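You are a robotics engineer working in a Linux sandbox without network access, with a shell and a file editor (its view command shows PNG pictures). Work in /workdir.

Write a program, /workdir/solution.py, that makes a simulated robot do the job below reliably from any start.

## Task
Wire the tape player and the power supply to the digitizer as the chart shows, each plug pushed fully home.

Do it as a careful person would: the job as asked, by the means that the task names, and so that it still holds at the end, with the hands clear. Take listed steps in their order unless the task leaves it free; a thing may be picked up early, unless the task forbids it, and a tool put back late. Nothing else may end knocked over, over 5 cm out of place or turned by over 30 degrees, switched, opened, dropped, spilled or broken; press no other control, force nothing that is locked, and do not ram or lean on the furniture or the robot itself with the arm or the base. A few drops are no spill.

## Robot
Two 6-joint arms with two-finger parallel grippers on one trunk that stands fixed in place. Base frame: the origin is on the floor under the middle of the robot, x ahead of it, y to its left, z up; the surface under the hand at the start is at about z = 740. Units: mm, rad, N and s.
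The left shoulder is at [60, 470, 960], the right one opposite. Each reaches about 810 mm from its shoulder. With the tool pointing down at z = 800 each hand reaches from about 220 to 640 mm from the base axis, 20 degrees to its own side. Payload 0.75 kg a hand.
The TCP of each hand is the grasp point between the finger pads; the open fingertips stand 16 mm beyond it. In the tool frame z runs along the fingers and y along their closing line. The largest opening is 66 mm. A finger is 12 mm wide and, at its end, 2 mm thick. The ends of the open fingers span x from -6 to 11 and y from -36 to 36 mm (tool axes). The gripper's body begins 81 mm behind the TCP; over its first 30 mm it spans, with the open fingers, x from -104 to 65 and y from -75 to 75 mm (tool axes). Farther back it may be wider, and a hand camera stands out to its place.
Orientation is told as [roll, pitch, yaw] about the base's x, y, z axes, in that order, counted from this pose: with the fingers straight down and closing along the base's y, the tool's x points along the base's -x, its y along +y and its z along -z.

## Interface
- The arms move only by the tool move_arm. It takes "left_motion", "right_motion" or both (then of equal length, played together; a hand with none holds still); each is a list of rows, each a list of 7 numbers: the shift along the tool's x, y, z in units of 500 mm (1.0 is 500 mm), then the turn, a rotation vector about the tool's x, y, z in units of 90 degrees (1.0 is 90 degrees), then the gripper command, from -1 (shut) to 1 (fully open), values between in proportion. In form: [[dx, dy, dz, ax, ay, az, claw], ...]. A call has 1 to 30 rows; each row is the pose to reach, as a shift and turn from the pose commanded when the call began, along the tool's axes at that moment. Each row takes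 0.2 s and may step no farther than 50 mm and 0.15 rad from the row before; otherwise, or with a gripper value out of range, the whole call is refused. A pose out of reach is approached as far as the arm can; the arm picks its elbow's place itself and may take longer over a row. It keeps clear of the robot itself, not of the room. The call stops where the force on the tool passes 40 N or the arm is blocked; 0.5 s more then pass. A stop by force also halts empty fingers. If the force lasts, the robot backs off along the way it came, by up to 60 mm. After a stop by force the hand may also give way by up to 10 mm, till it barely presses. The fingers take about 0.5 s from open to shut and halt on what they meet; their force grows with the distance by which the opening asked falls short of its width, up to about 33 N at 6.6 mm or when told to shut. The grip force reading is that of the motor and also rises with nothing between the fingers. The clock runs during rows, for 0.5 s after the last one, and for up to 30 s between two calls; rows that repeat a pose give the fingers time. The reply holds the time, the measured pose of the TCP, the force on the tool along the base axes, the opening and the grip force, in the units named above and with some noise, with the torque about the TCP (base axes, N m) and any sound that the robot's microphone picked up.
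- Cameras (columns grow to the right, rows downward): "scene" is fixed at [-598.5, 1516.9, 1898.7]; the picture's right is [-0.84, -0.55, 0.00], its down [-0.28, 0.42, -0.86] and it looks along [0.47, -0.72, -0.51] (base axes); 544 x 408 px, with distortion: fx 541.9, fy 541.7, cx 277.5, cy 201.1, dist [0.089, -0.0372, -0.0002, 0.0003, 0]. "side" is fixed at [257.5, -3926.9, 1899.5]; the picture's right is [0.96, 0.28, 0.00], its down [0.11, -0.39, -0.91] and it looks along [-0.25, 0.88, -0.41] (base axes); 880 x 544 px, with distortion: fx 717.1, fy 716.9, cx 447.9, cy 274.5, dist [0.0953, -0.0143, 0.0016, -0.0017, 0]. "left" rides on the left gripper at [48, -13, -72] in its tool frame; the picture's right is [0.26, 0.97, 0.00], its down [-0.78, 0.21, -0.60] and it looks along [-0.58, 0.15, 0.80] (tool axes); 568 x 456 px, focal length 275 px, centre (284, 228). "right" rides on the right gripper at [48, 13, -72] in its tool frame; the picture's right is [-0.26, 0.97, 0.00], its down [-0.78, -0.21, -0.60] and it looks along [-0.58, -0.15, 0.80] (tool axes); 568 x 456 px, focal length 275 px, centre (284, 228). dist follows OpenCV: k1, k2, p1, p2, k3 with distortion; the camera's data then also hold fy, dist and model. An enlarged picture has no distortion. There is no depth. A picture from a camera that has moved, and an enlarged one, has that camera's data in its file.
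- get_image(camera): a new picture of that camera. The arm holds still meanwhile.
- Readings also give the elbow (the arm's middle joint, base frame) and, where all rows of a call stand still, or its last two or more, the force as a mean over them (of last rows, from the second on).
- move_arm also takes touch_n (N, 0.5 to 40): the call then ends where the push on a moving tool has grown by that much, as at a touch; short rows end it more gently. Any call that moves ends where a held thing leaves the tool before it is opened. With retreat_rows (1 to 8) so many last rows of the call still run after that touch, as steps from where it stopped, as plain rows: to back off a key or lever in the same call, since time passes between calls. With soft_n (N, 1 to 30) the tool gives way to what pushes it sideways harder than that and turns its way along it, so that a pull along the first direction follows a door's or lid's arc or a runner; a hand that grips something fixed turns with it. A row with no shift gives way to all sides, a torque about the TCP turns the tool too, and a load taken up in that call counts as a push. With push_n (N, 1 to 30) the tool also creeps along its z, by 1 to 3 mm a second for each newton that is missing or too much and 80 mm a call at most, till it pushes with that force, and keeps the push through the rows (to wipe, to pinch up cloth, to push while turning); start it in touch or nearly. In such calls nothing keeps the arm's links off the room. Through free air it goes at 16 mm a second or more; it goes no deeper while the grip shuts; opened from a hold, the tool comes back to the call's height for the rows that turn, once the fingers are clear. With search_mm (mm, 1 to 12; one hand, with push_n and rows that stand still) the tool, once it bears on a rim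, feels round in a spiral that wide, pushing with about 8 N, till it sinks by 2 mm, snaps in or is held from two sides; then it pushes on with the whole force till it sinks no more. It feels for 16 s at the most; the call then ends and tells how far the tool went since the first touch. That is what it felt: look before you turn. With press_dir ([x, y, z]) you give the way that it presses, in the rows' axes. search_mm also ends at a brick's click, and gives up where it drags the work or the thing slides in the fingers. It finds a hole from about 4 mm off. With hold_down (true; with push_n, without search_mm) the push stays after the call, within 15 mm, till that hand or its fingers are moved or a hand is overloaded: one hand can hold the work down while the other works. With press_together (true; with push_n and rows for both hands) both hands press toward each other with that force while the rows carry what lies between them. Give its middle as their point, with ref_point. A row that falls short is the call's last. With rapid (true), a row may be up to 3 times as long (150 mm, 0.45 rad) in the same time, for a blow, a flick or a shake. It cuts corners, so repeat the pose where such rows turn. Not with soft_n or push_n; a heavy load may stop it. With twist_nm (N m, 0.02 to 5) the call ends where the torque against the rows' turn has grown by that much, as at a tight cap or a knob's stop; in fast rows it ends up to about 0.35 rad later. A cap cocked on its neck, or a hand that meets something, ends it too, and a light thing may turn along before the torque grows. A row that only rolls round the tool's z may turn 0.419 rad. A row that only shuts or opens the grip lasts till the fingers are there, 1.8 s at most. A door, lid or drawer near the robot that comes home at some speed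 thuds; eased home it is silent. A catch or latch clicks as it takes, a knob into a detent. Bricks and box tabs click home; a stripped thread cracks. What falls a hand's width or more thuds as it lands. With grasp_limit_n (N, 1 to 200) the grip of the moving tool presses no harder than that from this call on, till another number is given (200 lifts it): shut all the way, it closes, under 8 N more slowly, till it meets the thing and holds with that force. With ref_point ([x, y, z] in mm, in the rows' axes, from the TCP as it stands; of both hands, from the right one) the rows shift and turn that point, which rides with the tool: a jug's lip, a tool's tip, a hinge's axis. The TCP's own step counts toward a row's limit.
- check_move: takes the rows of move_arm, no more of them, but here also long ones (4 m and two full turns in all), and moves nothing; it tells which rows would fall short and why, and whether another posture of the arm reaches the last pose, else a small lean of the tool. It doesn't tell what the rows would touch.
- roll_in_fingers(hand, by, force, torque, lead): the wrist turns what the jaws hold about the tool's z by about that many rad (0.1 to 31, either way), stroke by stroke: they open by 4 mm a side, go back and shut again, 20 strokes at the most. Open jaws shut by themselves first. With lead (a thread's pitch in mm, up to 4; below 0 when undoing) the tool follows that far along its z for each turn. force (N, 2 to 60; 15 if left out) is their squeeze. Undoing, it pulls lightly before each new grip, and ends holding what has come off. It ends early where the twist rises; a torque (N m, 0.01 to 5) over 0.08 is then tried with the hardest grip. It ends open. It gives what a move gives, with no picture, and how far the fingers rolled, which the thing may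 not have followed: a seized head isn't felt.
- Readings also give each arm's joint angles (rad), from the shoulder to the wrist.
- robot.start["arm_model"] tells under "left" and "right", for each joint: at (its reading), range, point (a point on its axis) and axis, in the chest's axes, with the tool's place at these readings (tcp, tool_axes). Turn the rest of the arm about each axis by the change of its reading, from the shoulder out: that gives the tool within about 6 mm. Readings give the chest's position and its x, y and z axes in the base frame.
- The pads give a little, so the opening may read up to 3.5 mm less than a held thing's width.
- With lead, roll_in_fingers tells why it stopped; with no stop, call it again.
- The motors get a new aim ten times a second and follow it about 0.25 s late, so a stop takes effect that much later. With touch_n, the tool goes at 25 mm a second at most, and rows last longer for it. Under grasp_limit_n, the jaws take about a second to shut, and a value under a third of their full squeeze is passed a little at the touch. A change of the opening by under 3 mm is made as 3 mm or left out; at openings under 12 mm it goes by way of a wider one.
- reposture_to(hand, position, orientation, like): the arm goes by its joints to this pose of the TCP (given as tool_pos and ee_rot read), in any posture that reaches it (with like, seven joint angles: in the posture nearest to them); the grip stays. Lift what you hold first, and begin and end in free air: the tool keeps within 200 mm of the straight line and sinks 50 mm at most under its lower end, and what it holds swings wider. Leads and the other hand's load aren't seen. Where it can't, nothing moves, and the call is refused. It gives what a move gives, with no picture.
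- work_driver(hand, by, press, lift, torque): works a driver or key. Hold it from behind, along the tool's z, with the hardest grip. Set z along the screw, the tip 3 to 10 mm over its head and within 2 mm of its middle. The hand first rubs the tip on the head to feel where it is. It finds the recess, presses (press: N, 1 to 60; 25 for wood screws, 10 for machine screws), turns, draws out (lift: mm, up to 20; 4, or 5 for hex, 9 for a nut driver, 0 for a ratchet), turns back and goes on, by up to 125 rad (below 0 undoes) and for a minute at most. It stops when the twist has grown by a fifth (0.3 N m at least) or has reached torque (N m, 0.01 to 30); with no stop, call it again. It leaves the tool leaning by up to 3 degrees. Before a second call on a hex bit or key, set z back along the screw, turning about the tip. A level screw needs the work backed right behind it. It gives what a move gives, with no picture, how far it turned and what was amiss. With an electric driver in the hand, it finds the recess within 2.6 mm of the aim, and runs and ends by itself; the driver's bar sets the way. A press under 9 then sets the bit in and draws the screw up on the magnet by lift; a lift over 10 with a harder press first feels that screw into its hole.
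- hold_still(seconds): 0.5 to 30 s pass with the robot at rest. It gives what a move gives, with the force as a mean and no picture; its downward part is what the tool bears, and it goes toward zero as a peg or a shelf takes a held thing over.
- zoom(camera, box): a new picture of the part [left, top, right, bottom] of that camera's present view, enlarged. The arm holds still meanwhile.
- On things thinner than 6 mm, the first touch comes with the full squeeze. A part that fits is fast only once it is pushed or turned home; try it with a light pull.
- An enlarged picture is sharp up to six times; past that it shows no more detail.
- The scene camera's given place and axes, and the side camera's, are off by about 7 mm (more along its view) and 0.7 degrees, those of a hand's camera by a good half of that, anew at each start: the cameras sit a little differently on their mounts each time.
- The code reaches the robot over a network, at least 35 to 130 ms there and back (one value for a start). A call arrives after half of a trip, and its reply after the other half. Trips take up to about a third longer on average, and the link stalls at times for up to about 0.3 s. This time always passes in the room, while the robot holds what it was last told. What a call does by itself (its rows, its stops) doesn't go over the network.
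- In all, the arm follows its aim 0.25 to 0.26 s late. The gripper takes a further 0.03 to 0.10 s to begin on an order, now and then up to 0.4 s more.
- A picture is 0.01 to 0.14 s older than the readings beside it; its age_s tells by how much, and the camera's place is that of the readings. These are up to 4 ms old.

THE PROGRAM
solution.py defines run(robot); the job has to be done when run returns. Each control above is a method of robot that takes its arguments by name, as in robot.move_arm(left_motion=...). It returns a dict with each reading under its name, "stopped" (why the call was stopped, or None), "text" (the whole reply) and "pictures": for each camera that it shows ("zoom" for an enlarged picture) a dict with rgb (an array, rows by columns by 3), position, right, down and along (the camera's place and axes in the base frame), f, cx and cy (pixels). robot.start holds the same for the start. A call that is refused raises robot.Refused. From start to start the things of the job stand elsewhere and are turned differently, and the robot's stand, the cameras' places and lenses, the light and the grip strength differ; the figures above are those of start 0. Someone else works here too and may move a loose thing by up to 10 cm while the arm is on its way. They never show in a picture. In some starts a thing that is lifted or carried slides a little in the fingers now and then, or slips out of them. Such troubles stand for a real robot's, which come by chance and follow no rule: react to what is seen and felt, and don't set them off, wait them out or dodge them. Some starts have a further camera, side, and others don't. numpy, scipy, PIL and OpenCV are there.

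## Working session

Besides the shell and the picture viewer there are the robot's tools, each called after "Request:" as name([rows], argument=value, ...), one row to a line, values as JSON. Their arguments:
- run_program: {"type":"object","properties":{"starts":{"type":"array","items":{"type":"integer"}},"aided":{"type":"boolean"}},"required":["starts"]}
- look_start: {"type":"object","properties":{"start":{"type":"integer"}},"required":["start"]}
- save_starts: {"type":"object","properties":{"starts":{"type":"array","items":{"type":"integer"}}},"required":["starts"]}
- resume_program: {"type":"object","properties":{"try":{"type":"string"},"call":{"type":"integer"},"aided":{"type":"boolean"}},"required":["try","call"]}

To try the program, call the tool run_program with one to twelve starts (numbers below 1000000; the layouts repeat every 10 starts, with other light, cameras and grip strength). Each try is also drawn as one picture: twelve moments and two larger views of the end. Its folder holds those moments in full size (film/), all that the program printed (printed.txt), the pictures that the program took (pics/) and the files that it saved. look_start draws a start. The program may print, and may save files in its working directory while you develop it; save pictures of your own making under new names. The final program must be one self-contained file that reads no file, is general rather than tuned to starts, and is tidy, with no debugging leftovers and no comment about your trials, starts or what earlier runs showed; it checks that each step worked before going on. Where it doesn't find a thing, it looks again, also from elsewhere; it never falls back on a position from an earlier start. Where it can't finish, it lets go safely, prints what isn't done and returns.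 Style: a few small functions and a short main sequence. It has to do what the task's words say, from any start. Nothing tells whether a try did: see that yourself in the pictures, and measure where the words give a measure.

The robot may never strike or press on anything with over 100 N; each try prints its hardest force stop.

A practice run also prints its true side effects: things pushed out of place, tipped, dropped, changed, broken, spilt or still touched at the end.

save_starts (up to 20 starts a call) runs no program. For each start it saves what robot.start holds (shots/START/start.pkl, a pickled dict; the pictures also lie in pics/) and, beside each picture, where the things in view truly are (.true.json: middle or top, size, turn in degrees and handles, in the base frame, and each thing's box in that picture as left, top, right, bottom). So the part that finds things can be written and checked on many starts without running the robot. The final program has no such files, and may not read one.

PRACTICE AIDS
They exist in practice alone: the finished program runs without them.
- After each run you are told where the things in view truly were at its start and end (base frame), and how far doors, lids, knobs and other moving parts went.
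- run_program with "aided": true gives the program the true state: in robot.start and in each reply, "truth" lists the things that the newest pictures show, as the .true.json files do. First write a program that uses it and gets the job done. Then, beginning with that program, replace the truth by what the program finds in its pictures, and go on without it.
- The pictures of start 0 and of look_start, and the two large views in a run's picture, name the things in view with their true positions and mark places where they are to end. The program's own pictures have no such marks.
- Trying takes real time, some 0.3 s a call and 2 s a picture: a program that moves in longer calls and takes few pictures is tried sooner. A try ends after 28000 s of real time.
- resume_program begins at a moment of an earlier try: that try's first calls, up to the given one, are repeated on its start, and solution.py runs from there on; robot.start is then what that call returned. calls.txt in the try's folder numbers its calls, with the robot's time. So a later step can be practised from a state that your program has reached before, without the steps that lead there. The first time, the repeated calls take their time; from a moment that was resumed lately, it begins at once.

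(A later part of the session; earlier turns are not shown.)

```bash
cd /workdir && cat src/f_cell.py src/g_survey.py
```

```text
# ---------------------------------------------------------------- the work place

# Points of the gripper in the tool frame: its rail, the two housings and the wrist; then a finger.
GRIPPER = np.vstack([block((-18, 20), (-75, 75), (-93, -70), 20), block((-104, -55), (-24, 24), (-133, -102), 20),
                     block((38, 65), (-26, 26), (-90, -66), 20), block((-33, 33), (-33, 33), (-200, -93), 40)])
FINGER_RIBS = np.array([[(-2, 2, 16), (8.3, 2, 16), (3, 2, 16)], [(-18, 9, -30), (15, 9, -30), (0, 25, -30)],
                        [(-23, 16, -45), (21, 16, -45), (0, 32, -45)], [(-23, 26, -70), (21, 26, -70), (0, 32, -70)]])
FINGER_POINTS = np.vstack([np.linspace(a, b, n).reshape(-1, 3) for a, b, n in zip(FINGER_RIBS, FINGER_RIBS[1:], (12, 4, 4))])
LOWER_VIEW = unit(np.array([0., -.4, 1.]))
LOWER_HALVES = [(0, 0, 310, 248), (258, 0, 568, 248)]
TUCKED = (-.35, 1.9, 0, 1.3)
TRAVEL_HEIGHT, LINK_RADIUS = 140., 45.


def limbs(arm, q, opening):
    """Points on an arm's fingers, on its gripper and along the middle of its links."""
    T, joints, _ = arm.chain(q)
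    fingers = np.vstack([(FINGER_POINTS + (0, opening / 2, 0)) * (1, side, 1) for side in (-1, 1)])
    links = np.vstack([np.linspace(joints[1], joints[2], 6)[2:], np.linspace(joints[2], joints[4], 7)[1:]])
    return carry(T, fingers), carry(T, GRIPPER), links


def apart(these, those):
    """The least gap between the limbs of two arms."""
    radii = (0, 0, LINK_RADIUS)
    return min(cdist(a, b).min() - r - s for a, r in zip(these, radii) for b, s in zip(those, radii))


def rest_posture(arm):
    return arm.solve(hand((270, 470 * np.sign(arm.shoulder[1]), 1080), 0))


class Cell:
    """The robot and what it knows of the things before it."""

    def __init__(self, robot):
        self.robot, self.table = robot, TABLE
        self.arms = [Arm(robot, "left"), Arm(robot, "right")]
        self.boxes = self.player, self.digitizer, self.supply = make_boxes()
        self.plugs, self.cables, self.tried_grips, self.tried_pulls, self.doubts = [], {}, [], [], []
        self.rng = np.random.default_rng(0)
        self.places = block((200, 900), (-660, 660), (TABLE, TABLE), 20)
        self.interest, self.clutter = np.zeros(len(self.places)), np.zeros(len(self.places))

    def loose(self, colour):
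        return [plug for plug in self.plugs if plug.colour == colour]

    def open_boxes(self, colour):
        return [box for box in self.boxes if colour in box.jacks and colour not in box.filled]

    def next_box(self, colour):
        """Where a lead goes next: to the digitizer first, for the finished leads will hang over those ends."""
        return min(self.open_boxes(colour), key=lambda box: box is not self.digitizer)

    def open_jacks(self):
        return [(box, colour) for box in self.boxes for colour in box.jacks if colour not in box.filled]

    def filled_jacks(self):
        return [(box, colour) for box in self.boxes for colour in box.jacks if colour in box.filled]

    def gaps(self, points):
        """How far these points are from the boxes, the chart behind them and the robot's plank."""
        gaps = [np.hypot(*np.maximum(points[:, [0, 2]] - (PLANK_FRONT, PLANK_TOP), 0).T)]
        gaps += [box.distance(points) for box in self.boxes if box.frame is not None]
        if self.digitizer.frame is not None:
            x, y, z = carry(inv(self.digitizer.frame), points).T
            gaps.append(np.max([165 + .25 * z - x, z - 300, y - 220], axis=0))
        return np.min(gaps, axis=0)

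    def room(self, arm, q, opening=OPENING):
        """The least gap between the arm and anything that it must not touch."""
        fingers, body, links = limbs(arm, q, opening)
        return min(self.gaps(np.vstack([fingers, body])).min(), self.gaps(links).min() - LINK_RADIUS,
                   body[:, 2].min() - self.table - 4, links[:, 2].min() - self.table - LINK_RADIUS)

    def strain(self, arm, q, opening=OPENING, gap=2.):
        """How awkward a posture is: 0 when it is easy, infinite when it is out of the question."""
        if q is None:
            return np.inf
        inside = min(np.minimum(a - arm.limits[:, 0], arm.limits[:, 1] - a).min() for a in (q, q - arm.offset))
        margins = np.array([q[2] - .5, q[4] - .35, inside - .02, self.room(arm, q, opening) - gap])
        return np.inf if margins.min() < 0 else 2 * (np.maximum(1 - margins / (.6, .5, .15, 12), 0) ** 2).sum()

    def above(self, arm, q, height):
        """The posture with the tool raised to this height over the table, drawn in if need be."""
        T = arm.tool_at(q)
        rise, inward = max(0, self.table + height - T[2, 3]), unit((arm.shoulder - T[:3, 3]) * (1, 1, 0))
        for share in (0, .2, .4, .8):
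            up = arm.solve(pose(rise * (UP + share * inward)) @ T, q)
            if up is not None and up[2] > min(q[2], .7) - .05:
                return up
        return q

    def travel(self, arm, q):
        """Go to these joint angles over the things on the table, drawing the arm in if need be."""
        a, b = (self.above(arm, end, TRAVEL_HEIGHT) for end in (arm.joints(), q))
        rooms = [self.room(arm, between) for between in np.linspace(a, b, 10)]
        way = [a, b, q]
        if min(rooms) < min(15, rooms[0] - 2, rooms[-1] - 2):
            way[1:1] = [np.r_[end[0], TUCKED, end[5]] if arm.opening else self.above(arm, end, 210) for end in (a, b)]
        arm.follow(way, stride=40 if arm.opening else 30)
        if arm.astray or np.abs(arm.joints() - q).max() > .06:
            note("RESYNC", (arm.joints() - q) * 1000)
            arm.reposture(q)
        if np.abs(arm.joints() - q).max() > .12:
            raise Trouble(f"the {arm.side} arm did not get through")

    def park(self, arm):
        rest, arm.opening = rest_posture(arm), OPENING
        if np.abs(arm.joints() - rest).max() > .1:
            self.travel(arm, rest)
            arm.reposture(rest)

    def other(self, arm):
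        return self.arms[arm is self.arms[0]]

    def use(self, arm):
        self.park(self.other(arm))
        return arm

    def face(self, point, distance, yaw, pitch, arms=None):
        """Bring a hand's camera to look at a point, as nearly in this way as is easy; gives the arm."""
        options = []
        for arm, turn, lean in itertools.product(arms or self.arms, (0, -25, 25, -55, 55, -90, 90), (0, 15, 30)):
            T = aimed(arm, point, distance, yaw + turn * DEG, pitch + lean * DEG)
            q = arm.solve(raised(T, max(0, self.table + 115 - T[2, 3])))
            cost = self.strain(arm, q, gap=15) + abs(turn) / 30 + lean / 15
            if cost < np.inf:
                options.append((cost + np.linalg.norm(arm.tool()[:3, 3] - point) / 600, arm, q))
        if not options:
            raise OutOfReach("no arm can look there")
        _, arm, q = min(options, key=lambda option: option[0])
        arm.opening = OPENING
        self.travel(self.use(arm), q)
        return arm


def aimed(arm, point, distance, yaw, pitch, roll=0.):
    """The tool pose from which the camera has a point in the part of its view below the fingers."""
    T = hand((0, 0, 0), yaw, pitch, roll)
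    return pose(point - carry(T @ arm.mount, distance * LOWER_VIEW)) @ T


# ---------------------------------------------------------------- finding the boxes

def spot_boxes(cell):
    """First, rough frames of the tape player and the digitizer."""
    wanted = [cell.player, cell.digitizer]
    for side, pitch, yaw in itertools.product((1, -1), (28, 12), (-20, -50, 10, 40)):
        arm = cell.use(cell.arms[side < 0])
        cell.travel(arm, arm.solve(hand((290, 70 * side, 1030), yaw * DEG, pitch * DEG)))
        for part in LOWER_HALVES + [(142, 60, 426, 288)]:
            for box, fit in spot_by_jacks(arm.look(part), wanted, cell.table).items():
                box.frame = upright(fit.pose(), cell.table)
        if all(box.frame is not None for box in wanted):
            return
    raise Trouble("the tape player and the digitizer were not both found")


def calibration_poses(cell, arm, count):
    """Poses that look at the jacks in such different postures that they tell most about the arm."""
    rng, options = cell.rng, []
    for box in [cell.player, cell.digitizer] * 150:
        middle = box.jack("white")[:3, 3]
        yaw = heading(box.frame[:3, 0]) + rng.uniform(-70, 70) * DEG
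        T = aimed(arm, middle, rng.uniform(200, 330), yaw, rng.uniform(0, 55) * DEG, rng.uniform(-35, 35) * DEG)
        faces = -unit(carry(inv(box.jack("white")), (T @ arm.mount)[:3, 3]))[0] > .55
        q = arm.solve(T) if faces and T[2, 3] > cell.table + 140 else None
        if cell.strain(arm, q, gap=35) < 2.5:
            to_jack = inv(box.jack("white")) @ T
            J = np.hstack([adjoint(to_jack) @ arm.chain(q)[2], adjoint(to_jack @ arm.mount), np.eye(6)[:, [0, 1, 5]]])
            options.append((q, J / spread(.6, .2)[:, None]))
    info, chosen = np.diag(np.r_[ARM_PLAY, 20, 20, .1] ** -2), []
    while options and len(chosen) < count:
        q, J = options.pop(np.argmax([np.linalg.slogdet(info + J.T @ J)[1] for _, J in options]))
        info += J.T @ J
        chosen.append(q)
    return sorted(chosen, key=lambda q: q[5])


def calibrate_arms(cell):
    """Learn each arm's joint offsets and camera mount from its views of the two larger boxes."""
    wanted, views = [cell.player, cell.digitizer], []
    for arm in cell.arms:
        cell.use(arm)
        for q in calibration_poses(cell, arm, 8):
            cell.travel(arm, q)
            views += [arm.look(), arm.look((142, 0, 426, 228))]
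    sightings = [item for view in views for item in spot_by_jacks(view, wanted, cell.table).items()]
    cell.table, misses = calibrate(cell.arms, sightings, cell.table)
    fits = [(box, Fit(view, box.outline, box.frame, spread(3, 1), 4)) for view in views for box in wanted]
    sightings = [(box, fit) for box, fit in fits if fit.count > 50 and fit.quality > .6]
    cell.table, misses = calibrate(cell.arms, sightings, cell.table)
    note("calibration", len(sightings), np.median(misses), misses.max(), cell.table)


def locate(cell, box):
    """Find a box at or near its last frame, from one side after another."""
    last = box.frame
    for aside, turn in ((0, 0), (-90, 20), (90, -20), (-180, -15), (180, 15)):
        box.frame = last @ pose((0, aside, 0))
        point, yaw = carry(box.frame, np.array([0, 0, JACK_HEIGHT])), heading(last[:3, 0]) + turn * DEG
        if box.find_in(cell.face(point, 280, yaw, 25 * DEG).look_at(point, 1.3)):
            return
    box.frame = last
    raise Trouble(f"the {box.name} was not found")


# ---------------------------------------------------------------- finding the plugs

def nearness(points, others, width):
    """From 1 down to 0 as points and others lie farther apart on the table."""
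    offsets = np.reshape(points, (-1, 1, 3)) - np.reshape(others, (1, -1, 3))
    return np.exp(-(offsets[..., :2] ** 2).sum(axis=2) / width ** 2)


def wonder_about(cell, places, width):
    """Mark the table round these places as worth a look."""
    outside = cell.gaps(cell.places + 40 * UP) > 10
    cell.interest = np.maximum(cell.interest, nearness(cell.places, places, width).max(axis=1) * outside)


def wonder_about_all(cell):
    ends = [carry(box.frame, np.array([-130, y, 0])) for box, y in ((cell.player, 200), (cell.supply, 0))]
    wonder_about(cell, np.linspace(*ends, 20), 160)


def forget(cell, plugs):
    for plug in plugs:
        cell.plugs.remove(plug)
        wonder_about(cell, plug.middle(), 90)


def observe(cell, view):
    """Bring what is known of the loose plugs and the cables up to date with a view."""
    plan = Plan(view, cell.table, cell.boxes)
    cell.interest[plan.sees(cell.places, 22)] *= .1
    seen = plan.sees(cell.places, 8)
    cell.clutter[seen] = plan.at(plan.clutter > .7, cell.places[:, None] + patch(*[range(-9, 10, 3)] * 2))[seen]
    for colour in plan.colours:
        known, wanted = cell.loose(colour), len(cell.open_boxes(colour))
        found = plan.plugs(colour, known)[:wanted]
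        if found: note("saw", colour, [(p.middle()[:2].round(), round(heading(p.frame[:3, 0]) / DEG), "crowded" * int(p.crowded) + "covered" * int(p.covered)) for p in found])
        cell.plugs = [plug for plug in cell.plugs if plug not in known
                      or all(np.linalg.norm(plug.middle() - new.middle()) > 30 for new in found)]
        forget(cell, [plug for plug in cell.loose(colour) if plan.sees(plug.middle()[None], 28)[0]])
        forget(cell, cell.loose(colour)[::-1][wanted - len(found):])
        cell.plugs += found
        unseen = [frame for frame in cell.cables.get(colour, []) if not plan.sees(frame[None, :3, 3], 12)[0]]
        cell.cables[colour] = unseen + plan.cables(colour, found)


def look_over(cell, point):
    yaw = heading(cell.digitizer.frame[:3, 0]) + cell.rng.uniform(-20, 20) * DEG
    with contextlib.suppress(OutOfReach):
        arm = cell.face(point, 270, yaw, -8 * DEG)
        for part in LOWER_HALVES:
            observe(cell, arm.look(part))


def survey(cell):
    """Look at the table where it is most worth it, till every loose plug is known or all has been seen."""
    while len(cell.plugs) < len(cell.open_jacks()):
        worth = nearness(cell.places[::3], cell.places, 80) @ cell.interest ** 2
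        if worth.max() < 2:
            return
        point = cell.places[::3][worth.argmax()]
        cell.interest *= 1 - .3 * nearness(cell.places, point, 120)[:, 0]
        look_over(cell, point)


def look_closely(cell, arm, frame):
    """Look at the place of a grip just before taking it."""
    point = carry(frame, MIDDLE)
    observe(cell, cell.face(point, 205, heading(frame[:3, 0]), 8 * DEG, [arm]).look_at(point, 2))


def gap_at(cell, box, colour, arms=None):
    """How far the plug in a jack stands out from home, as seen from above; None if there is none."""
    for turn in (0, 30, -30):
        point = box.jack(colour)[:3, 3]
        view = cell.face(point, 200, heading(box.frame[:3, 0]) + turn * DEG, 12 * DEG, arms).look_at(point, 2)
        clear = view.clear
        jack = box.fit_jack(view.hide(box.plug_bodies()), colour, box.jack(colour), spread((3, 3, 1), (.3, .3, 1.5)))
        if jack.quality < .7:
            note("gap: box unclear", jack.count, jack.quality, fit=jack)
            locate(cell, box)
            continue
        box.place_by_jack(colour, jack.pose())
        guesses = [jack.pose(), jack.pose() @ pose((-5, 0, 0), (0, -4 * DEG, 0))]
        fits = [Plug(colour, None, pin_shows=False).fit_in(view, guess, spread((2, .4, .4), (1, 2, 2)), clear) for guess in guesses]
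        fit = max(fits, key=lambda fit: fit.quality)
        note("gap", box.name, colour, jack.count, jack.quality, fit.count, fit.quality, twist(inv(jack.pose()) @ fit.pose()) / spread(1, 1), fit=fit)
        if fit.quality > .5:
            return -(inv(jack.pose()) @ fit.pose())[0, 3]
    return None
```

```bash
cd /workdir && cat src/c_boxes.py src/d_plugs.py
```

```text
# ---------------------------------------------------------------- the boxes

TABLE, JACK_HEIGHT, JACK_RADIUS, PLUG_RADIUS, FEET = 740., 45., 9.2, 6.5, 4.6


def segment(a, b, normals, slack, spacing=6.):
    """Rows of point, direction, the normals of the faces on both sides, and slack."""
    a, b = np.array(a, float), np.array(b, float)
    n = max(2, int(np.linalg.norm(b - a) / spacing))
    return [np.r_[a + (b - a) * (i + .5) / n, unit(b - a), normals[0], normals[1], slack] for i in range(n)]


def block(xs, ys, zs, spacing=np.inf):
    """Points that fill a cuboid, or only its corners."""
    spans = (np.unique(np.linspace(a, b, int((b - a) / spacing) + 2)) for a, b in (xs, ys, zs))
    return np.array(list(itertools.product(*spans)))


class Box:
    """A device. Its frame lies on the table under the middle of its front, x pointing into it."""

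    def __init__(self, name, size, jacks, panel=None):
        self.name, self.jacks, self.frame, self.filled = name, jacks, None, set()
        self.width, self.depth, self.height = size
        self.light = self.width < 300
        front, top, left = (-1, 0, 0), (0, 0, 1), (0, 1, 0)
        x0, x1, y, z = .9, self.depth - .9, self.width / 2 - .7, self.height - .9
        rows = segment((x0, -y, z), (x0, y, z), (front, top), .7, 4)
        rows += segment((x1, -y, z), (x1, y, z), (top, top), .7)
        rows += segment((x0, -y, FEET), (x0, y, FEET), (front, front), 1., 6)
        for s in (-1, 1):
            side = np.multiply(left, s)
            rows += segment((x0, s * y, z), (x1, s * y, z), (side, top), .7)
            rows += segment((x0, s * y, FEET), (x0, s * y, z), (side, front), .7, 4)
        if panel:
            normal, corners = panel
            for a, b in zip(corners, np.roll(corners, 1, axis=0)):
                rows += segment(a + .08 * (b - a), b - .08 * (b - a), (normal, normal), .2, 5)
        for y, a in itertools.product(jacks.values(), np.arange(32) * np.pi / 16):
            rim = (-.15, y + JACK_RADIUS * np.cos(a), JACK_HEIGHT + JACK_RADIUS * np.sin(a))
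            rows.append(np.r_[rim, 0, -np.sin(a), np.cos(a), front, front, .12])
        self.edges = np.array(rows)
        self.paint = (("red", block((0, 0), np.add((-4, 4), jacks["red"]), (41, 49))) if "red" in jacks
                      else ("blue", block((10, 130), (-45, 45), (self.height,) * 2, 50)))

    def outline(self, eye):
        rays = unit(eye - self.edges[:, :3])
        facing = np.maximum((rays * self.edges[:, 6:9]).sum(axis=1), (rays * self.edges[:, 9:12]).sum(axis=1))
        edges = self.edges[facing > .15]
        return edges[:, :3], edges[:, 3:6], edges[:, 12]

    def jack(self, colour):
        return self.frame @ pose((0, self.jacks[colour], JACK_HEIGHT))

    def fit_jack(self, view, colour, guess, play):
        """The fit of the whole box, told as the pose of one jack."""
        origin = np.array([0, self.jacks[colour], JACK_HEIGHT])

        def outline(eye):
            points, tangents, slack = self.outline(eye + origin)
            return points - origin, tangents, slack
        return Fit(view, outline, guess, play, view.f / 45)

    def place_by_jack(self, colour, jack):
        self.frame = upright(jack @ pose((0, -self.jacks[colour], -JACK_HEIGHT)), self.frame[2, 3])

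    def body(self, margin=0.):
        half = self.width / 2 + margin
        return carry(self.frame, block((-margin, self.depth + margin), (-half, half), (0, self.height + margin)))

    def plug_bodies(self, but=None):
        return [carry(self.jack(colour), block((-42, 0), (-7, 7), (-8, 7))) for colour in self.filled - {but}]

    def distance(self, points):
        """How far these points are outside the box and the plugs in it."""
        local, half = carry(inv(self.frame), points), np.array([self.depth, self.width, self.height]) / 2
        beyond = np.abs(local - half * (1, 0, 1)) - half
        gaps = [np.linalg.norm(np.maximum(beyond, 0), axis=-1) + np.minimum(beyond.max(axis=-1), 0)]
        for colour in self.filled:
            y = self.jacks[colour]
            nearest = np.clip(local, (-40, y, JACK_HEIGHT), (0, y, JACK_HEIGHT))
            gaps.append(np.linalg.norm(local - nearest, axis=-1) - PLUG_RADIUS)
        return np.min(gaps, axis=0)

    def painted(self, view, frame, shifts=np.zeros((1, 3))):
        """How much of the box's own colour shows where it should, for each shift of a frame."""
        paint = np.float32(tints(view.rgb)[self.paint[0]] > .1) - .4 * view.clear
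        return sample(paint, view.project(carry(frame, self.paint[1])[:, None] + shifts)).mean(axis=0)

    def likely_frames(self, view):
        """The frames that suit a view best, up to 12 cm and 40 degrees from the present one."""
        dx, dy = (cv2.Sobel(view.lab, cv2.CV_32F, *order) / 4 for order in ((1, 0), (0, 1)))
        steep = np.array([np.linalg.norm(dx * np.cos(a) + dy * np.sin(a), axis=2) for a in np.arange(8) * np.pi / 8])
        sharp, grow = np.float32((steep > 3) & (steep > .95 * steep.max(axis=0))), np.ones((int(view.f / 40) | 1,) * 2)
        edges = [(cv2.dilate(image, grow) - .4) * view.clear for image in sharp]
        shifts, found = block((-120, 120), (-120, 120), (0, 0), 6), []
        for turn in np.arange(-39, 40, 3) * DEG:
            frame = self.frame @ pose(turn=UP * turn)
            points, tangents, _ = (rows[::3] for rows in self.outline(carry(inv(frame), view.camera()[:3, 3])))
            along = view.project(carry(frame, points + tangents)) - view.project(carry(frame, points))
            bins = np.round(heading(along.T) * 8 / np.pi + 4).astype(int) % 8
            pixels = view.project(carry(frame, points)[:, None] + shifts)
            scores = 15 * self.painted(view, frame, shifts)
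            scores += sum(sample(edges[k], pixels[bins == k]).sum(axis=0) for k in set(bins))
            found.append((scores.max(), pose(shifts[scores.argmax()]) @ frame))
        return [frame for _, frame in sorted(found, key=lambda item: -item[0])[:6]]

    def find_in(self, view):
        """Set the frame by a view, also if the box has been moved. False if it isn't seen."""
        fits = [Fit(view, self.outline, frame, spread((6, 6, 1), (.3, .3, 3)), view.f / 40)
                for frame in [self.frame] + self.likely_frames(view)]
        fit = max(fits, key=lambda fit: fit.count * fit.quality ** 2)
        note("find", self.name, fit.count, fit.quality, self.painted(view, fit.pose())[0], twist(inv(self.frame) @ fit.pose()) / spread(1, 1), fit=fit)
        stayed = np.linalg.norm((fit.pose() - self.frame)[:3, 3]) < 4
        if fit.count < (30 if stayed else 70) or fit.quality < .6 or self.painted(view, fit.pose())[0] < -.15:
            return False
        self.frame = upright(fit.pose(), self.frame[2, 3])
        return True


def make_boxes():
    label = np.array([(0, y, z) for y, z in ((50, 25), (151, 25), (151, 65), (50, 65))])
    display = np.array([(x, y, 75) for x, y in ((73.4, -48), (126.5, -48), (126.5, 48), (73.4, 48))])
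    return (Box("tape player", (360, 250, 90), {"red": -30, "white": -75, "yellow": -120}, ((-1, 0, 0), label)),
            Box("digitizer", (240, 140, 75), {"yellow": 75, "white": 30, "red": -15, "black": -80}, (UP, display)),
            Box("power supply", (110, 140, 75), {"black": 0}))


def find_discs(view, colour, z):
    """Places of the round patches of this colour that have the size of a jack."""
    mask = (cv2.GaussianBlur(tints(view.rgb)[colour], (0, 0), .7) > .17).astype(np.uint8)
    for contour in cv2.findContours(mask, cv2.RETR_EXTERNAL, cv2.CHAIN_APPROX_NONE)[0]:
        if len(contour) < 14:
            continue
        centre, axes, _ = cv2.fitEllipse(contour)
        place = view.on_level(np.array(centre), z)
        expected = 2 * JACK_RADIUS * view.f / carry(inv(view.camera()), place)[2]
        if .55 < max(axes) / expected < 1.6 and cv2.contourArea(contour) > .7 * axes[0] * axes[1]:
            yield place


def spot_by_jacks(view, boxes, table):
    """Fits of the boxes whose red and yellow jacks show in a view; needs no calibration."""
    fits, eye = {}, view.camera()[:3, 3]
    reds, yellows = (list(find_discs(view, colour, table + JACK_HEIGHT)) for colour in ("red", "yellow"))
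    for red, yellow, box in itertools.product(reds, yellows, boxes):
        span = box.jacks["red"] - box.jacks["yellow"]
        scale = abs(span) / np.linalg.norm(red - yellow)
        middle, yaw = eye + scale * ((red + yellow) / 2 - eye), heading((red - yellow) / span) - np.pi / 2
        if not .8 < scale < 1.25 or np.cos(yaw - heading(middle - eye)) < .3:
            continue
        to_frame = pose((0, -box.jacks["white"], -JACK_HEIGHT))
        for swing in np.array([0, -4, 4, -8, 8]) * DEG:
            axis = unit(np.cross(middle - eye, red - yellow))
            guess = pose(middle, axis * swing) @ level((0, 0, 0), yaw) @ to_frame
            fit = Fit(view, box.outline, guess, spread(15, 5), view.f / 35)
            if fit.quality > .55 and fit.count > max(70, fits[box].count if box in fits else 0):
                fits[box] = fit
    return fits


def calibrate(arms, sightings, table):
    """Adjust the arms' calibration, the boxes' frames and the table's height to all sightings."""
    boxes, pivot = list({box: 0 for box, _ in sightings}), pose((400, 0, TABLE))
    play = np.r_[np.tile(ARM_PLAY, 2), 10, .5 * DEG, .5 * DEG, np.tile([300, 300, 3], len(boxes))]
    whiteners = [fit.whitener(spread(.4, .1)) for _, fit in sightings]
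    for tolerance in (1e3, 100, 30, 10, 5, 4, 4, 4, 4):
        state = [np.r_[arm.offset, twist(inv(arm.given_mount) @ arm.mount)] for arm in arms]
        state = np.r_[np.ravel(state), table - TABLE, twist(arms[0].stand)[3:5], np.zeros(3 * len(boxes))]
        H, g, misses = np.diag(play ** -2), -state / play ** 2, []
        for (box, fit), W in zip(sightings, whiteners):
            arm, J = fit.view.arm, np.zeros((6, len(play)))
            a, b = 12 * arms.index(arm), 27 + 3 * boxes.index(box)
            J[:, a:a + 6] = adjoint(inv(arm.mount @ fit.relative)) @ arm.chain(fit.view.q + arm.offset)[2]
            J[:, a + 6:a + 12] = adjoint(inv(fit.relative))
            J[:, 25:27] = adjoint(inv(fit.pose()) @ pivot)[:, 3:5]
            J[2, 24] = J[0, b] = J[1, b + 1] = J[5, b + 2] = -1
            error, J = W @ twist(inv(fit.pose()) @ box.frame), W @ J
            weight = 1 / (1 + error @ error / tolerance ** 2)
            H, g = H + weight * J.T @ J, g + weight * J.T @ error
            misses.append(np.linalg.norm(error))
        step = np.linalg.solve(H, g)
        table += step[24]
        for arm, part in zip(arms, step[:24].reshape(2, 12)):
            arm.offset, arm.mount = arm.offset + part[:6], moved(arm.mount, part[6:])
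            arm.stand = pivot @ pose(turn=(*step[25:27], 0)) @ inv(pivot) @ arm.stand
        for box, (x, y, yaw) in zip(boxes, step[27:].reshape(-1, 3)):
            box.frame = box.frame @ level((x, y, table - box.frame[2, 3]), yaw)
    return table, np.array(misses)


def upright(T, z):
    return level((T[0, 3], T[1, 3], z), heading(T[:3, 0]))


# ---------------------------------------------------------------- the plugs

PLUG_BODY = [(0, 6.47), (-27.5, 6.47), (-28.2, 5.7), (-28.2, 4.15), (-38.2, 2.92), (-38.2, 2), (-46, 2)]
PHONO_PIN, BARREL_PIN = [(14.2, 0), (14.2, .6), (12.2, 1.6), (0, 1.6)], [(9.5, 0), (9.5, 1.2), (8, 2.55), (0, 2.55)]
MIDDLE, GRIPPED = np.array([-14., 0, 0]), np.array([-17., 0, 0])


class Plug:
    """A plug. Its frame lies in the middle of its body's front, with x along the pin."""

    def __init__(self, colour, frame, pin_shows=True):
        self.colour, self.frame, self.crowded, self.covered = colour, frame, False, False
        pin = (BARREL_PIN if colour == "black" else PHONO_PIN) if pin_shows else [(0, 0)]
        self.profile = np.array(pin + PLUG_BODY, float)
        self.pin = self.profile[0, 0]

    def middle(self):
        return carry(self.frame, MIDDLE)

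    def outline(self, eye):
        """The silhouette: lines along the cones of the profile, and arcs of its rims."""
        rows, turns = [], np.linspace(0, 2 * np.pi, 36, endpoint=False)
        outward = np.c_[0 * turns, np.cos(turns), np.sin(turns)]
        sides = unit(np.diff(self.profile[:-2], axis=0))[:, ::-1] * (1, -1)
        for (x, r), (x1, r1), normal in zip(self.profile, self.profile[1:], sides):
            cosine = (r * normal[1] + (x - eye[0]) * normal[0]) / max(normal[1] * np.hypot(*eye[1:]), 1e-6)
            for sign in (-1, 1) if abs(cosine) < 1 and x - x1 > 1.5 else ():
                turn = heading(eye[1:]) + sign * np.arccos(cosine)
                a, b = ((u, v * np.cos(turn), v * np.sin(turn)) for u, v in ((x, r), (x1, r1)))
                rows += [np.r_[row[:6], .25 if x > 0 else .1] for row in segment(a, b, (UP, UP), 0, 1.2)]
        for (x, r), before, after in zip(self.profile[1:], sides, sides[1:]):
            points = r * outward + (x, 0, 0)
            facing = [((eye - points) * (n[1] * outward + (n[0], 0, 0))).sum(axis=1) > 0 for n in (before, after)]
            rim = np.c_[points, np.cross((1, 0, 0), outward), np.full(len(turns), .25 if x > 0 else .1)]
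            if before[0] * after[1] > before[1] * after[0]:
                rows += list(rim[facing[0] != facing[1]][::1 if r > 3.3 else 3])
        rows = np.array(rows)
        ray = rows[:, None, :3] + unit(eye - rows[:, :3])[:, None] * np.arange(1, 30, 1.5)[:, None]
        radius = np.interp(-ray[..., 0], -self.profile[:, 0], self.profile[:, 1], 0, 0)
        rows = rows[(np.hypot(ray[..., 1], ray[..., 2]) > radius - .15).all(axis=1)]
        return rows[:, :3], rows[:, 3:6], rows[:, 6]

    def fit_in(self, view, guess, play, clear=None, pivots=()):
        """The best fit from near a guess. If that is poor, the plug is also tried shifted, and pivoted in a grip."""
        reach, best = 2 * view.f / np.linalg.norm(guess[:3, 3] - view.camera()[:3, 3]), None
        steps = [(pose((x, y, 0) * play[:3]), 1) for x, y in ((0, 0), (-1, 0), (1, 0), (0, -1), (0, 1), (-2, 0), (2, 0))]
        steps += [(pose(GRIPPED, (0, pivot * DEG, 0)) @ pose(-GRIPPED), 1.12) for pivot in pivots]
        for step, gain in steps:
            fit = Fit(view, self.outline, guess @ step, play, reach, clear)
            best = fit if best is None or fit.count > gain * best.count else best
            if best.quality > .85:
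                break
        return best

    def hull(self):
        turns = np.arange(12) * np.pi / 6
        return np.array([(x, r * np.cos(a), r * np.sin(a)) for x, r in self.profile for a in turns])


def patch(xs, ys):
    return np.array([(x, y, 0) for x in xs for y in ys], float)


def ramp(values, low, high):
    return np.clip((values - low) / (high - low), 0, 1)


# Patches round a plug's middle, and how much its colour there counts for or against a plug.
PLUG_PATTERN = [(patch(range(-11, 13, 3), (-4.5, 4.5)), .7), (patch(range(-36, -15, 2), (0,)), .3),
                (patch(range(-12, 13, 5), (-11, 11)), -.5), (patch(range(-30, -18, 3), (-7, 7)), -.3),
                (patch(range(19, 27, 2), (-5.5, 5.5)), -.3), (patch((32, 36), range(-6, 7, 3)), -.6)]
CABLE_PATTERN = [(patch(range(-12, 13, 3), (0,)), 1), (patch(range(-10, 11, 4), (-6, 6)), -1)]
BESIDE_PLUG = patch(range(-13, 8, 2), (-14, -12, -10, 10, 12, 14))
ON_PLUG = patch(range(-14, 13, 2), (-2, 0, 2))
BESIDE_CABLE = patch(range(-12, 13, 3), (-15, -12, -9, -7, 7, 9, 12, 15))
PLANK_FRONT, PLANK_BOTTOM, PLANK_TOP = 183., 770., 837.


def lead_colours(rgb, valid):
    """How much each pixel of a picture of the table has each lead's colour, from 0 to 1."""
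    r, g, b = np.moveaxis(np.log(rgb + np.float32(4)), -1, 0)
    shades, known = np.dstack([g - 3.5, g - r, g - b]), valid[::4, ::4]
    small = np.clip(shades[::4, ::4] * (60, 150, 150) + 128.5, 0, 255).astype(np.uint8)
    small[~known] = np.median(small[known], axis=0) if known.any() else 0
    table = (cv2.resize(np.float32(cv2.medianBlur(small, 15)), rgb.shape[1::-1]) - 128) / np.float32((60, 150, 150))
    light, cyan, yellow = np.moveaxis(shades - table, -1, 0)
    grey = ramp(cyan - yellow, .04, .13)
    colours = {"black": np.maximum(grey * ramp(-light, 0, .25), ramp(np.minimum(cyan, yellow) - light, .8, 1.2)),
               "yellow": ramp(yellow, .15, .5) * ramp(cyan, -.4, -.2),
               "white": grey * ramp(light, -.25, -.05),
               "red": ramp(-cyan, .2, .5)}
    return {colour: amount * valid for colour, amount in colours.items()}


class Plan:
    """A view of the table redrawn as seen from above, one pixel a mm, sorted by the leads' colours."""

    def __init__(self, view, table, boxes):
        self.view, self.height = view, table + PLUG_RADIUS
        eye = view.camera()[:3, 3]
        above = eye[2] - self.height
        corners = view.on_level(view.size * np.array([(0, 0), (0, 1), (1, 0), (1, 1)]), self.height)[:, :2]
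        self.origin, end = np.clip([corners.min(axis=0), corners.max(axis=0)], eye[:2] - 450, eye[:2] + 450)
        x, y = np.meshgrid(*map(np.arange, self.origin, end + 8))
        self.points = np.dstack([x, y, 0 * x + self.height])
        pixels = view.project(self.points)
        hidden = view.cover([solid for box in boxes for solid in [box.body(1)] + box.plug_bodies()])
        self.valid = sample(view.clear * (1 - hidden), pixels, cv2.INTER_NEAREST) > 0
        self.valid &= np.linalg.norm(self.points - eye, axis=2) < 1.8 * above
        for z in (PLANK_BOTTOM, PLANK_TOP):
            self.valid &= x + (eye[0] - x) * (z - self.height) / above > PLANK_FRONT
        self.rgb = sample(cv2.GaussianBlur(view.rgb, (0, 0), .3 + view.f / above / 3), pixels)
        self.colours = lead_colours(self.rgb, self.valid)
        self.clutter = np.max(list(self.colours.values()), axis=0)

    def at(self, image, points):
        """The mean of an image over each of these sets of points."""
        pixels = points.reshape(-1, points.shape[-2], 3)[..., :2] - self.origin
        return sample(np.asarray(image, np.float32), pixels).mean(axis=1)

    def sees(self, places, margin):
        return self.at(self.valid, places[:, None] + patch(*[(-margin, 0, margin)] * 2)) > .99

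    def match(self, colour, pattern, places, yaws):
        """How well a pattern fits at each of these headings and places, up to 1."""
        scores = 0
        for points, weight in pattern:
            image = np.where(self.valid, self.colours[colour], weight < 0) - np.float32(weight < 0)
            means = [self.at(image, places[:, None] + carry(level((0, 0, 0), yaw), points)) for yaw in yaws]
            scores = scores + weight * (np.array(means) + (weight < 0))
        return scores

    def guesses(self, colour):
        """Frames where the patches of this colour have the shape of a plug, and how well."""
        thick = cv2.blur(self.colours[colour], (9, 9)) > .6
        count, labels = cv2.connectedComponents(thick.astype(np.uint8))
        yaws = np.arange(0, 360, 6) * DEG
        for places in (self.points[labels == i] for i in range(1, count)):
            scores = self.match(colour, PLUG_PATTERN, places, yaws) if 25 < len(places) < 2500 else np.zeros(1)
            if scores.max() > .55:
                k = scores.max(axis=1).argmax()
                yield level(places[scores[k] > scores.max() - .03].mean(axis=0), yaws[k]) @ pose(-MIDDLE), scores.max()

    def fit_lying(self, plug):
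        """The fit of a plug that lies flat or, if that is poor, with one end up."""
        fits = []
        for tilt in np.array([0, 20, -15]) * DEG:
            middle = self.view.on_level(self.view.project(plug.middle()), self.height + 20 * abs(tilt))
            guess = level(middle, heading(plug.frame[:3, 0])) @ pose(turn=(0, tilt, 0)) @ pose(-MIDDLE)
            fits.append(plug.fit_in(self.view, guess, spread((3, 2, 2), (1, 5, 6))))
            if fits[-1].quality > .8 or not fits[0].count:
                break
        return max(fits, key=lambda fit: fit.count)

    def resting(self, plug, frame):
        """A fitted frame made level if it nearly is, and set on the table along the line of sight if it nearly touches."""
        tilt = -np.arcsin(frame[2, 0])
        turn = level((0, 0, 0), heading(frame[:3, 0])) @ pose(turn=(0, tilt * (abs(tilt) > 8 * DEG), 0))
        lowest = self.height - PLUG_RADIUS - carry(turn, plug.hull()[:-12] - MIDDLE)[:, 2].min()
        middle = carry(frame, MIDDLE)
        if middle[2] < lowest + 3:
            middle = self.view.on_level(self.view.project(middle), lowest)
        return pose(middle) @ turn @ pose(-MIDDLE)

    def plugs(self, colour, known=()):
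        """The plugs of this colour that lie in view; the known ones are also sought by their edges alone."""
        found = []
        for frame, score in [*self.guesses(colour), *((plug.frame, .6) for plug in known)]:
            plug = Plug(colour, frame)
            if any(np.linalg.norm(plug.middle() - other.middle()) < 14 for other in found):
                continue
            fit = self.fit_lying(plug)
            if fit.count > 35 and fit.quality > max(.55, 1.35 - score):
                plug.frame = self.resting(plug, fit.pose())
                around = level(self.view.on_level(self.view.project(plug.middle()), self.height), heading(plug.frame[:3, 0]))
                plug.crowded = self.at(self.clutter > .7, carry(around, BESIDE_PLUG))[0] > .04
                plug.covered = plug.crowded and self.at(self.colours[colour] < .4, carry(around, ON_PLUG))[0] > .08
                found.append(plug)
        return found

    def is_free(self, frame, beside):
        return self.at(self.clutter > .7, carry(frame, beside))[0] < .03

    def cables(self, colour, plugs):
        """Frames on this colour's cable and on its plugs, x along them, where they lie free enough to be pinched."""
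        places, yaws, found = self.points[self.colours[colour] > .7][::2], np.arange(0, 180, 6) * DEG, []
        if 0 < len(places) < 20000:
            scores = self.match(colour, CABLE_PATTERN, places, yaws)
            for j in np.argsort(-scores.max(axis=0))[:(scores.max(axis=0) > .8).sum()]:
                if all(np.linalg.norm(places[j] - other[:3, 3]) > 12 for other in found):
                    found.append(level(places[j], yaws[scores[:, j].argmax()]))
        found = [frame for frame in found if self.is_free(frame, BESIDE_CABLE)]
        for frame in found:
            frame[:2, 3] = self.view.on_level(self.view.project(frame[:3, 3]), self.height - PLUG_RADIUS + 2)[:2]
        on_plugs = [plug.frame @ pose((x, 0, 0)) for plug in plugs for x in (-7, -16, -25, -34)]
        return found + [frame for frame in on_plugs if self.is_free(frame, BESIDE_PLUG + (2.5, 0, 0))]
```

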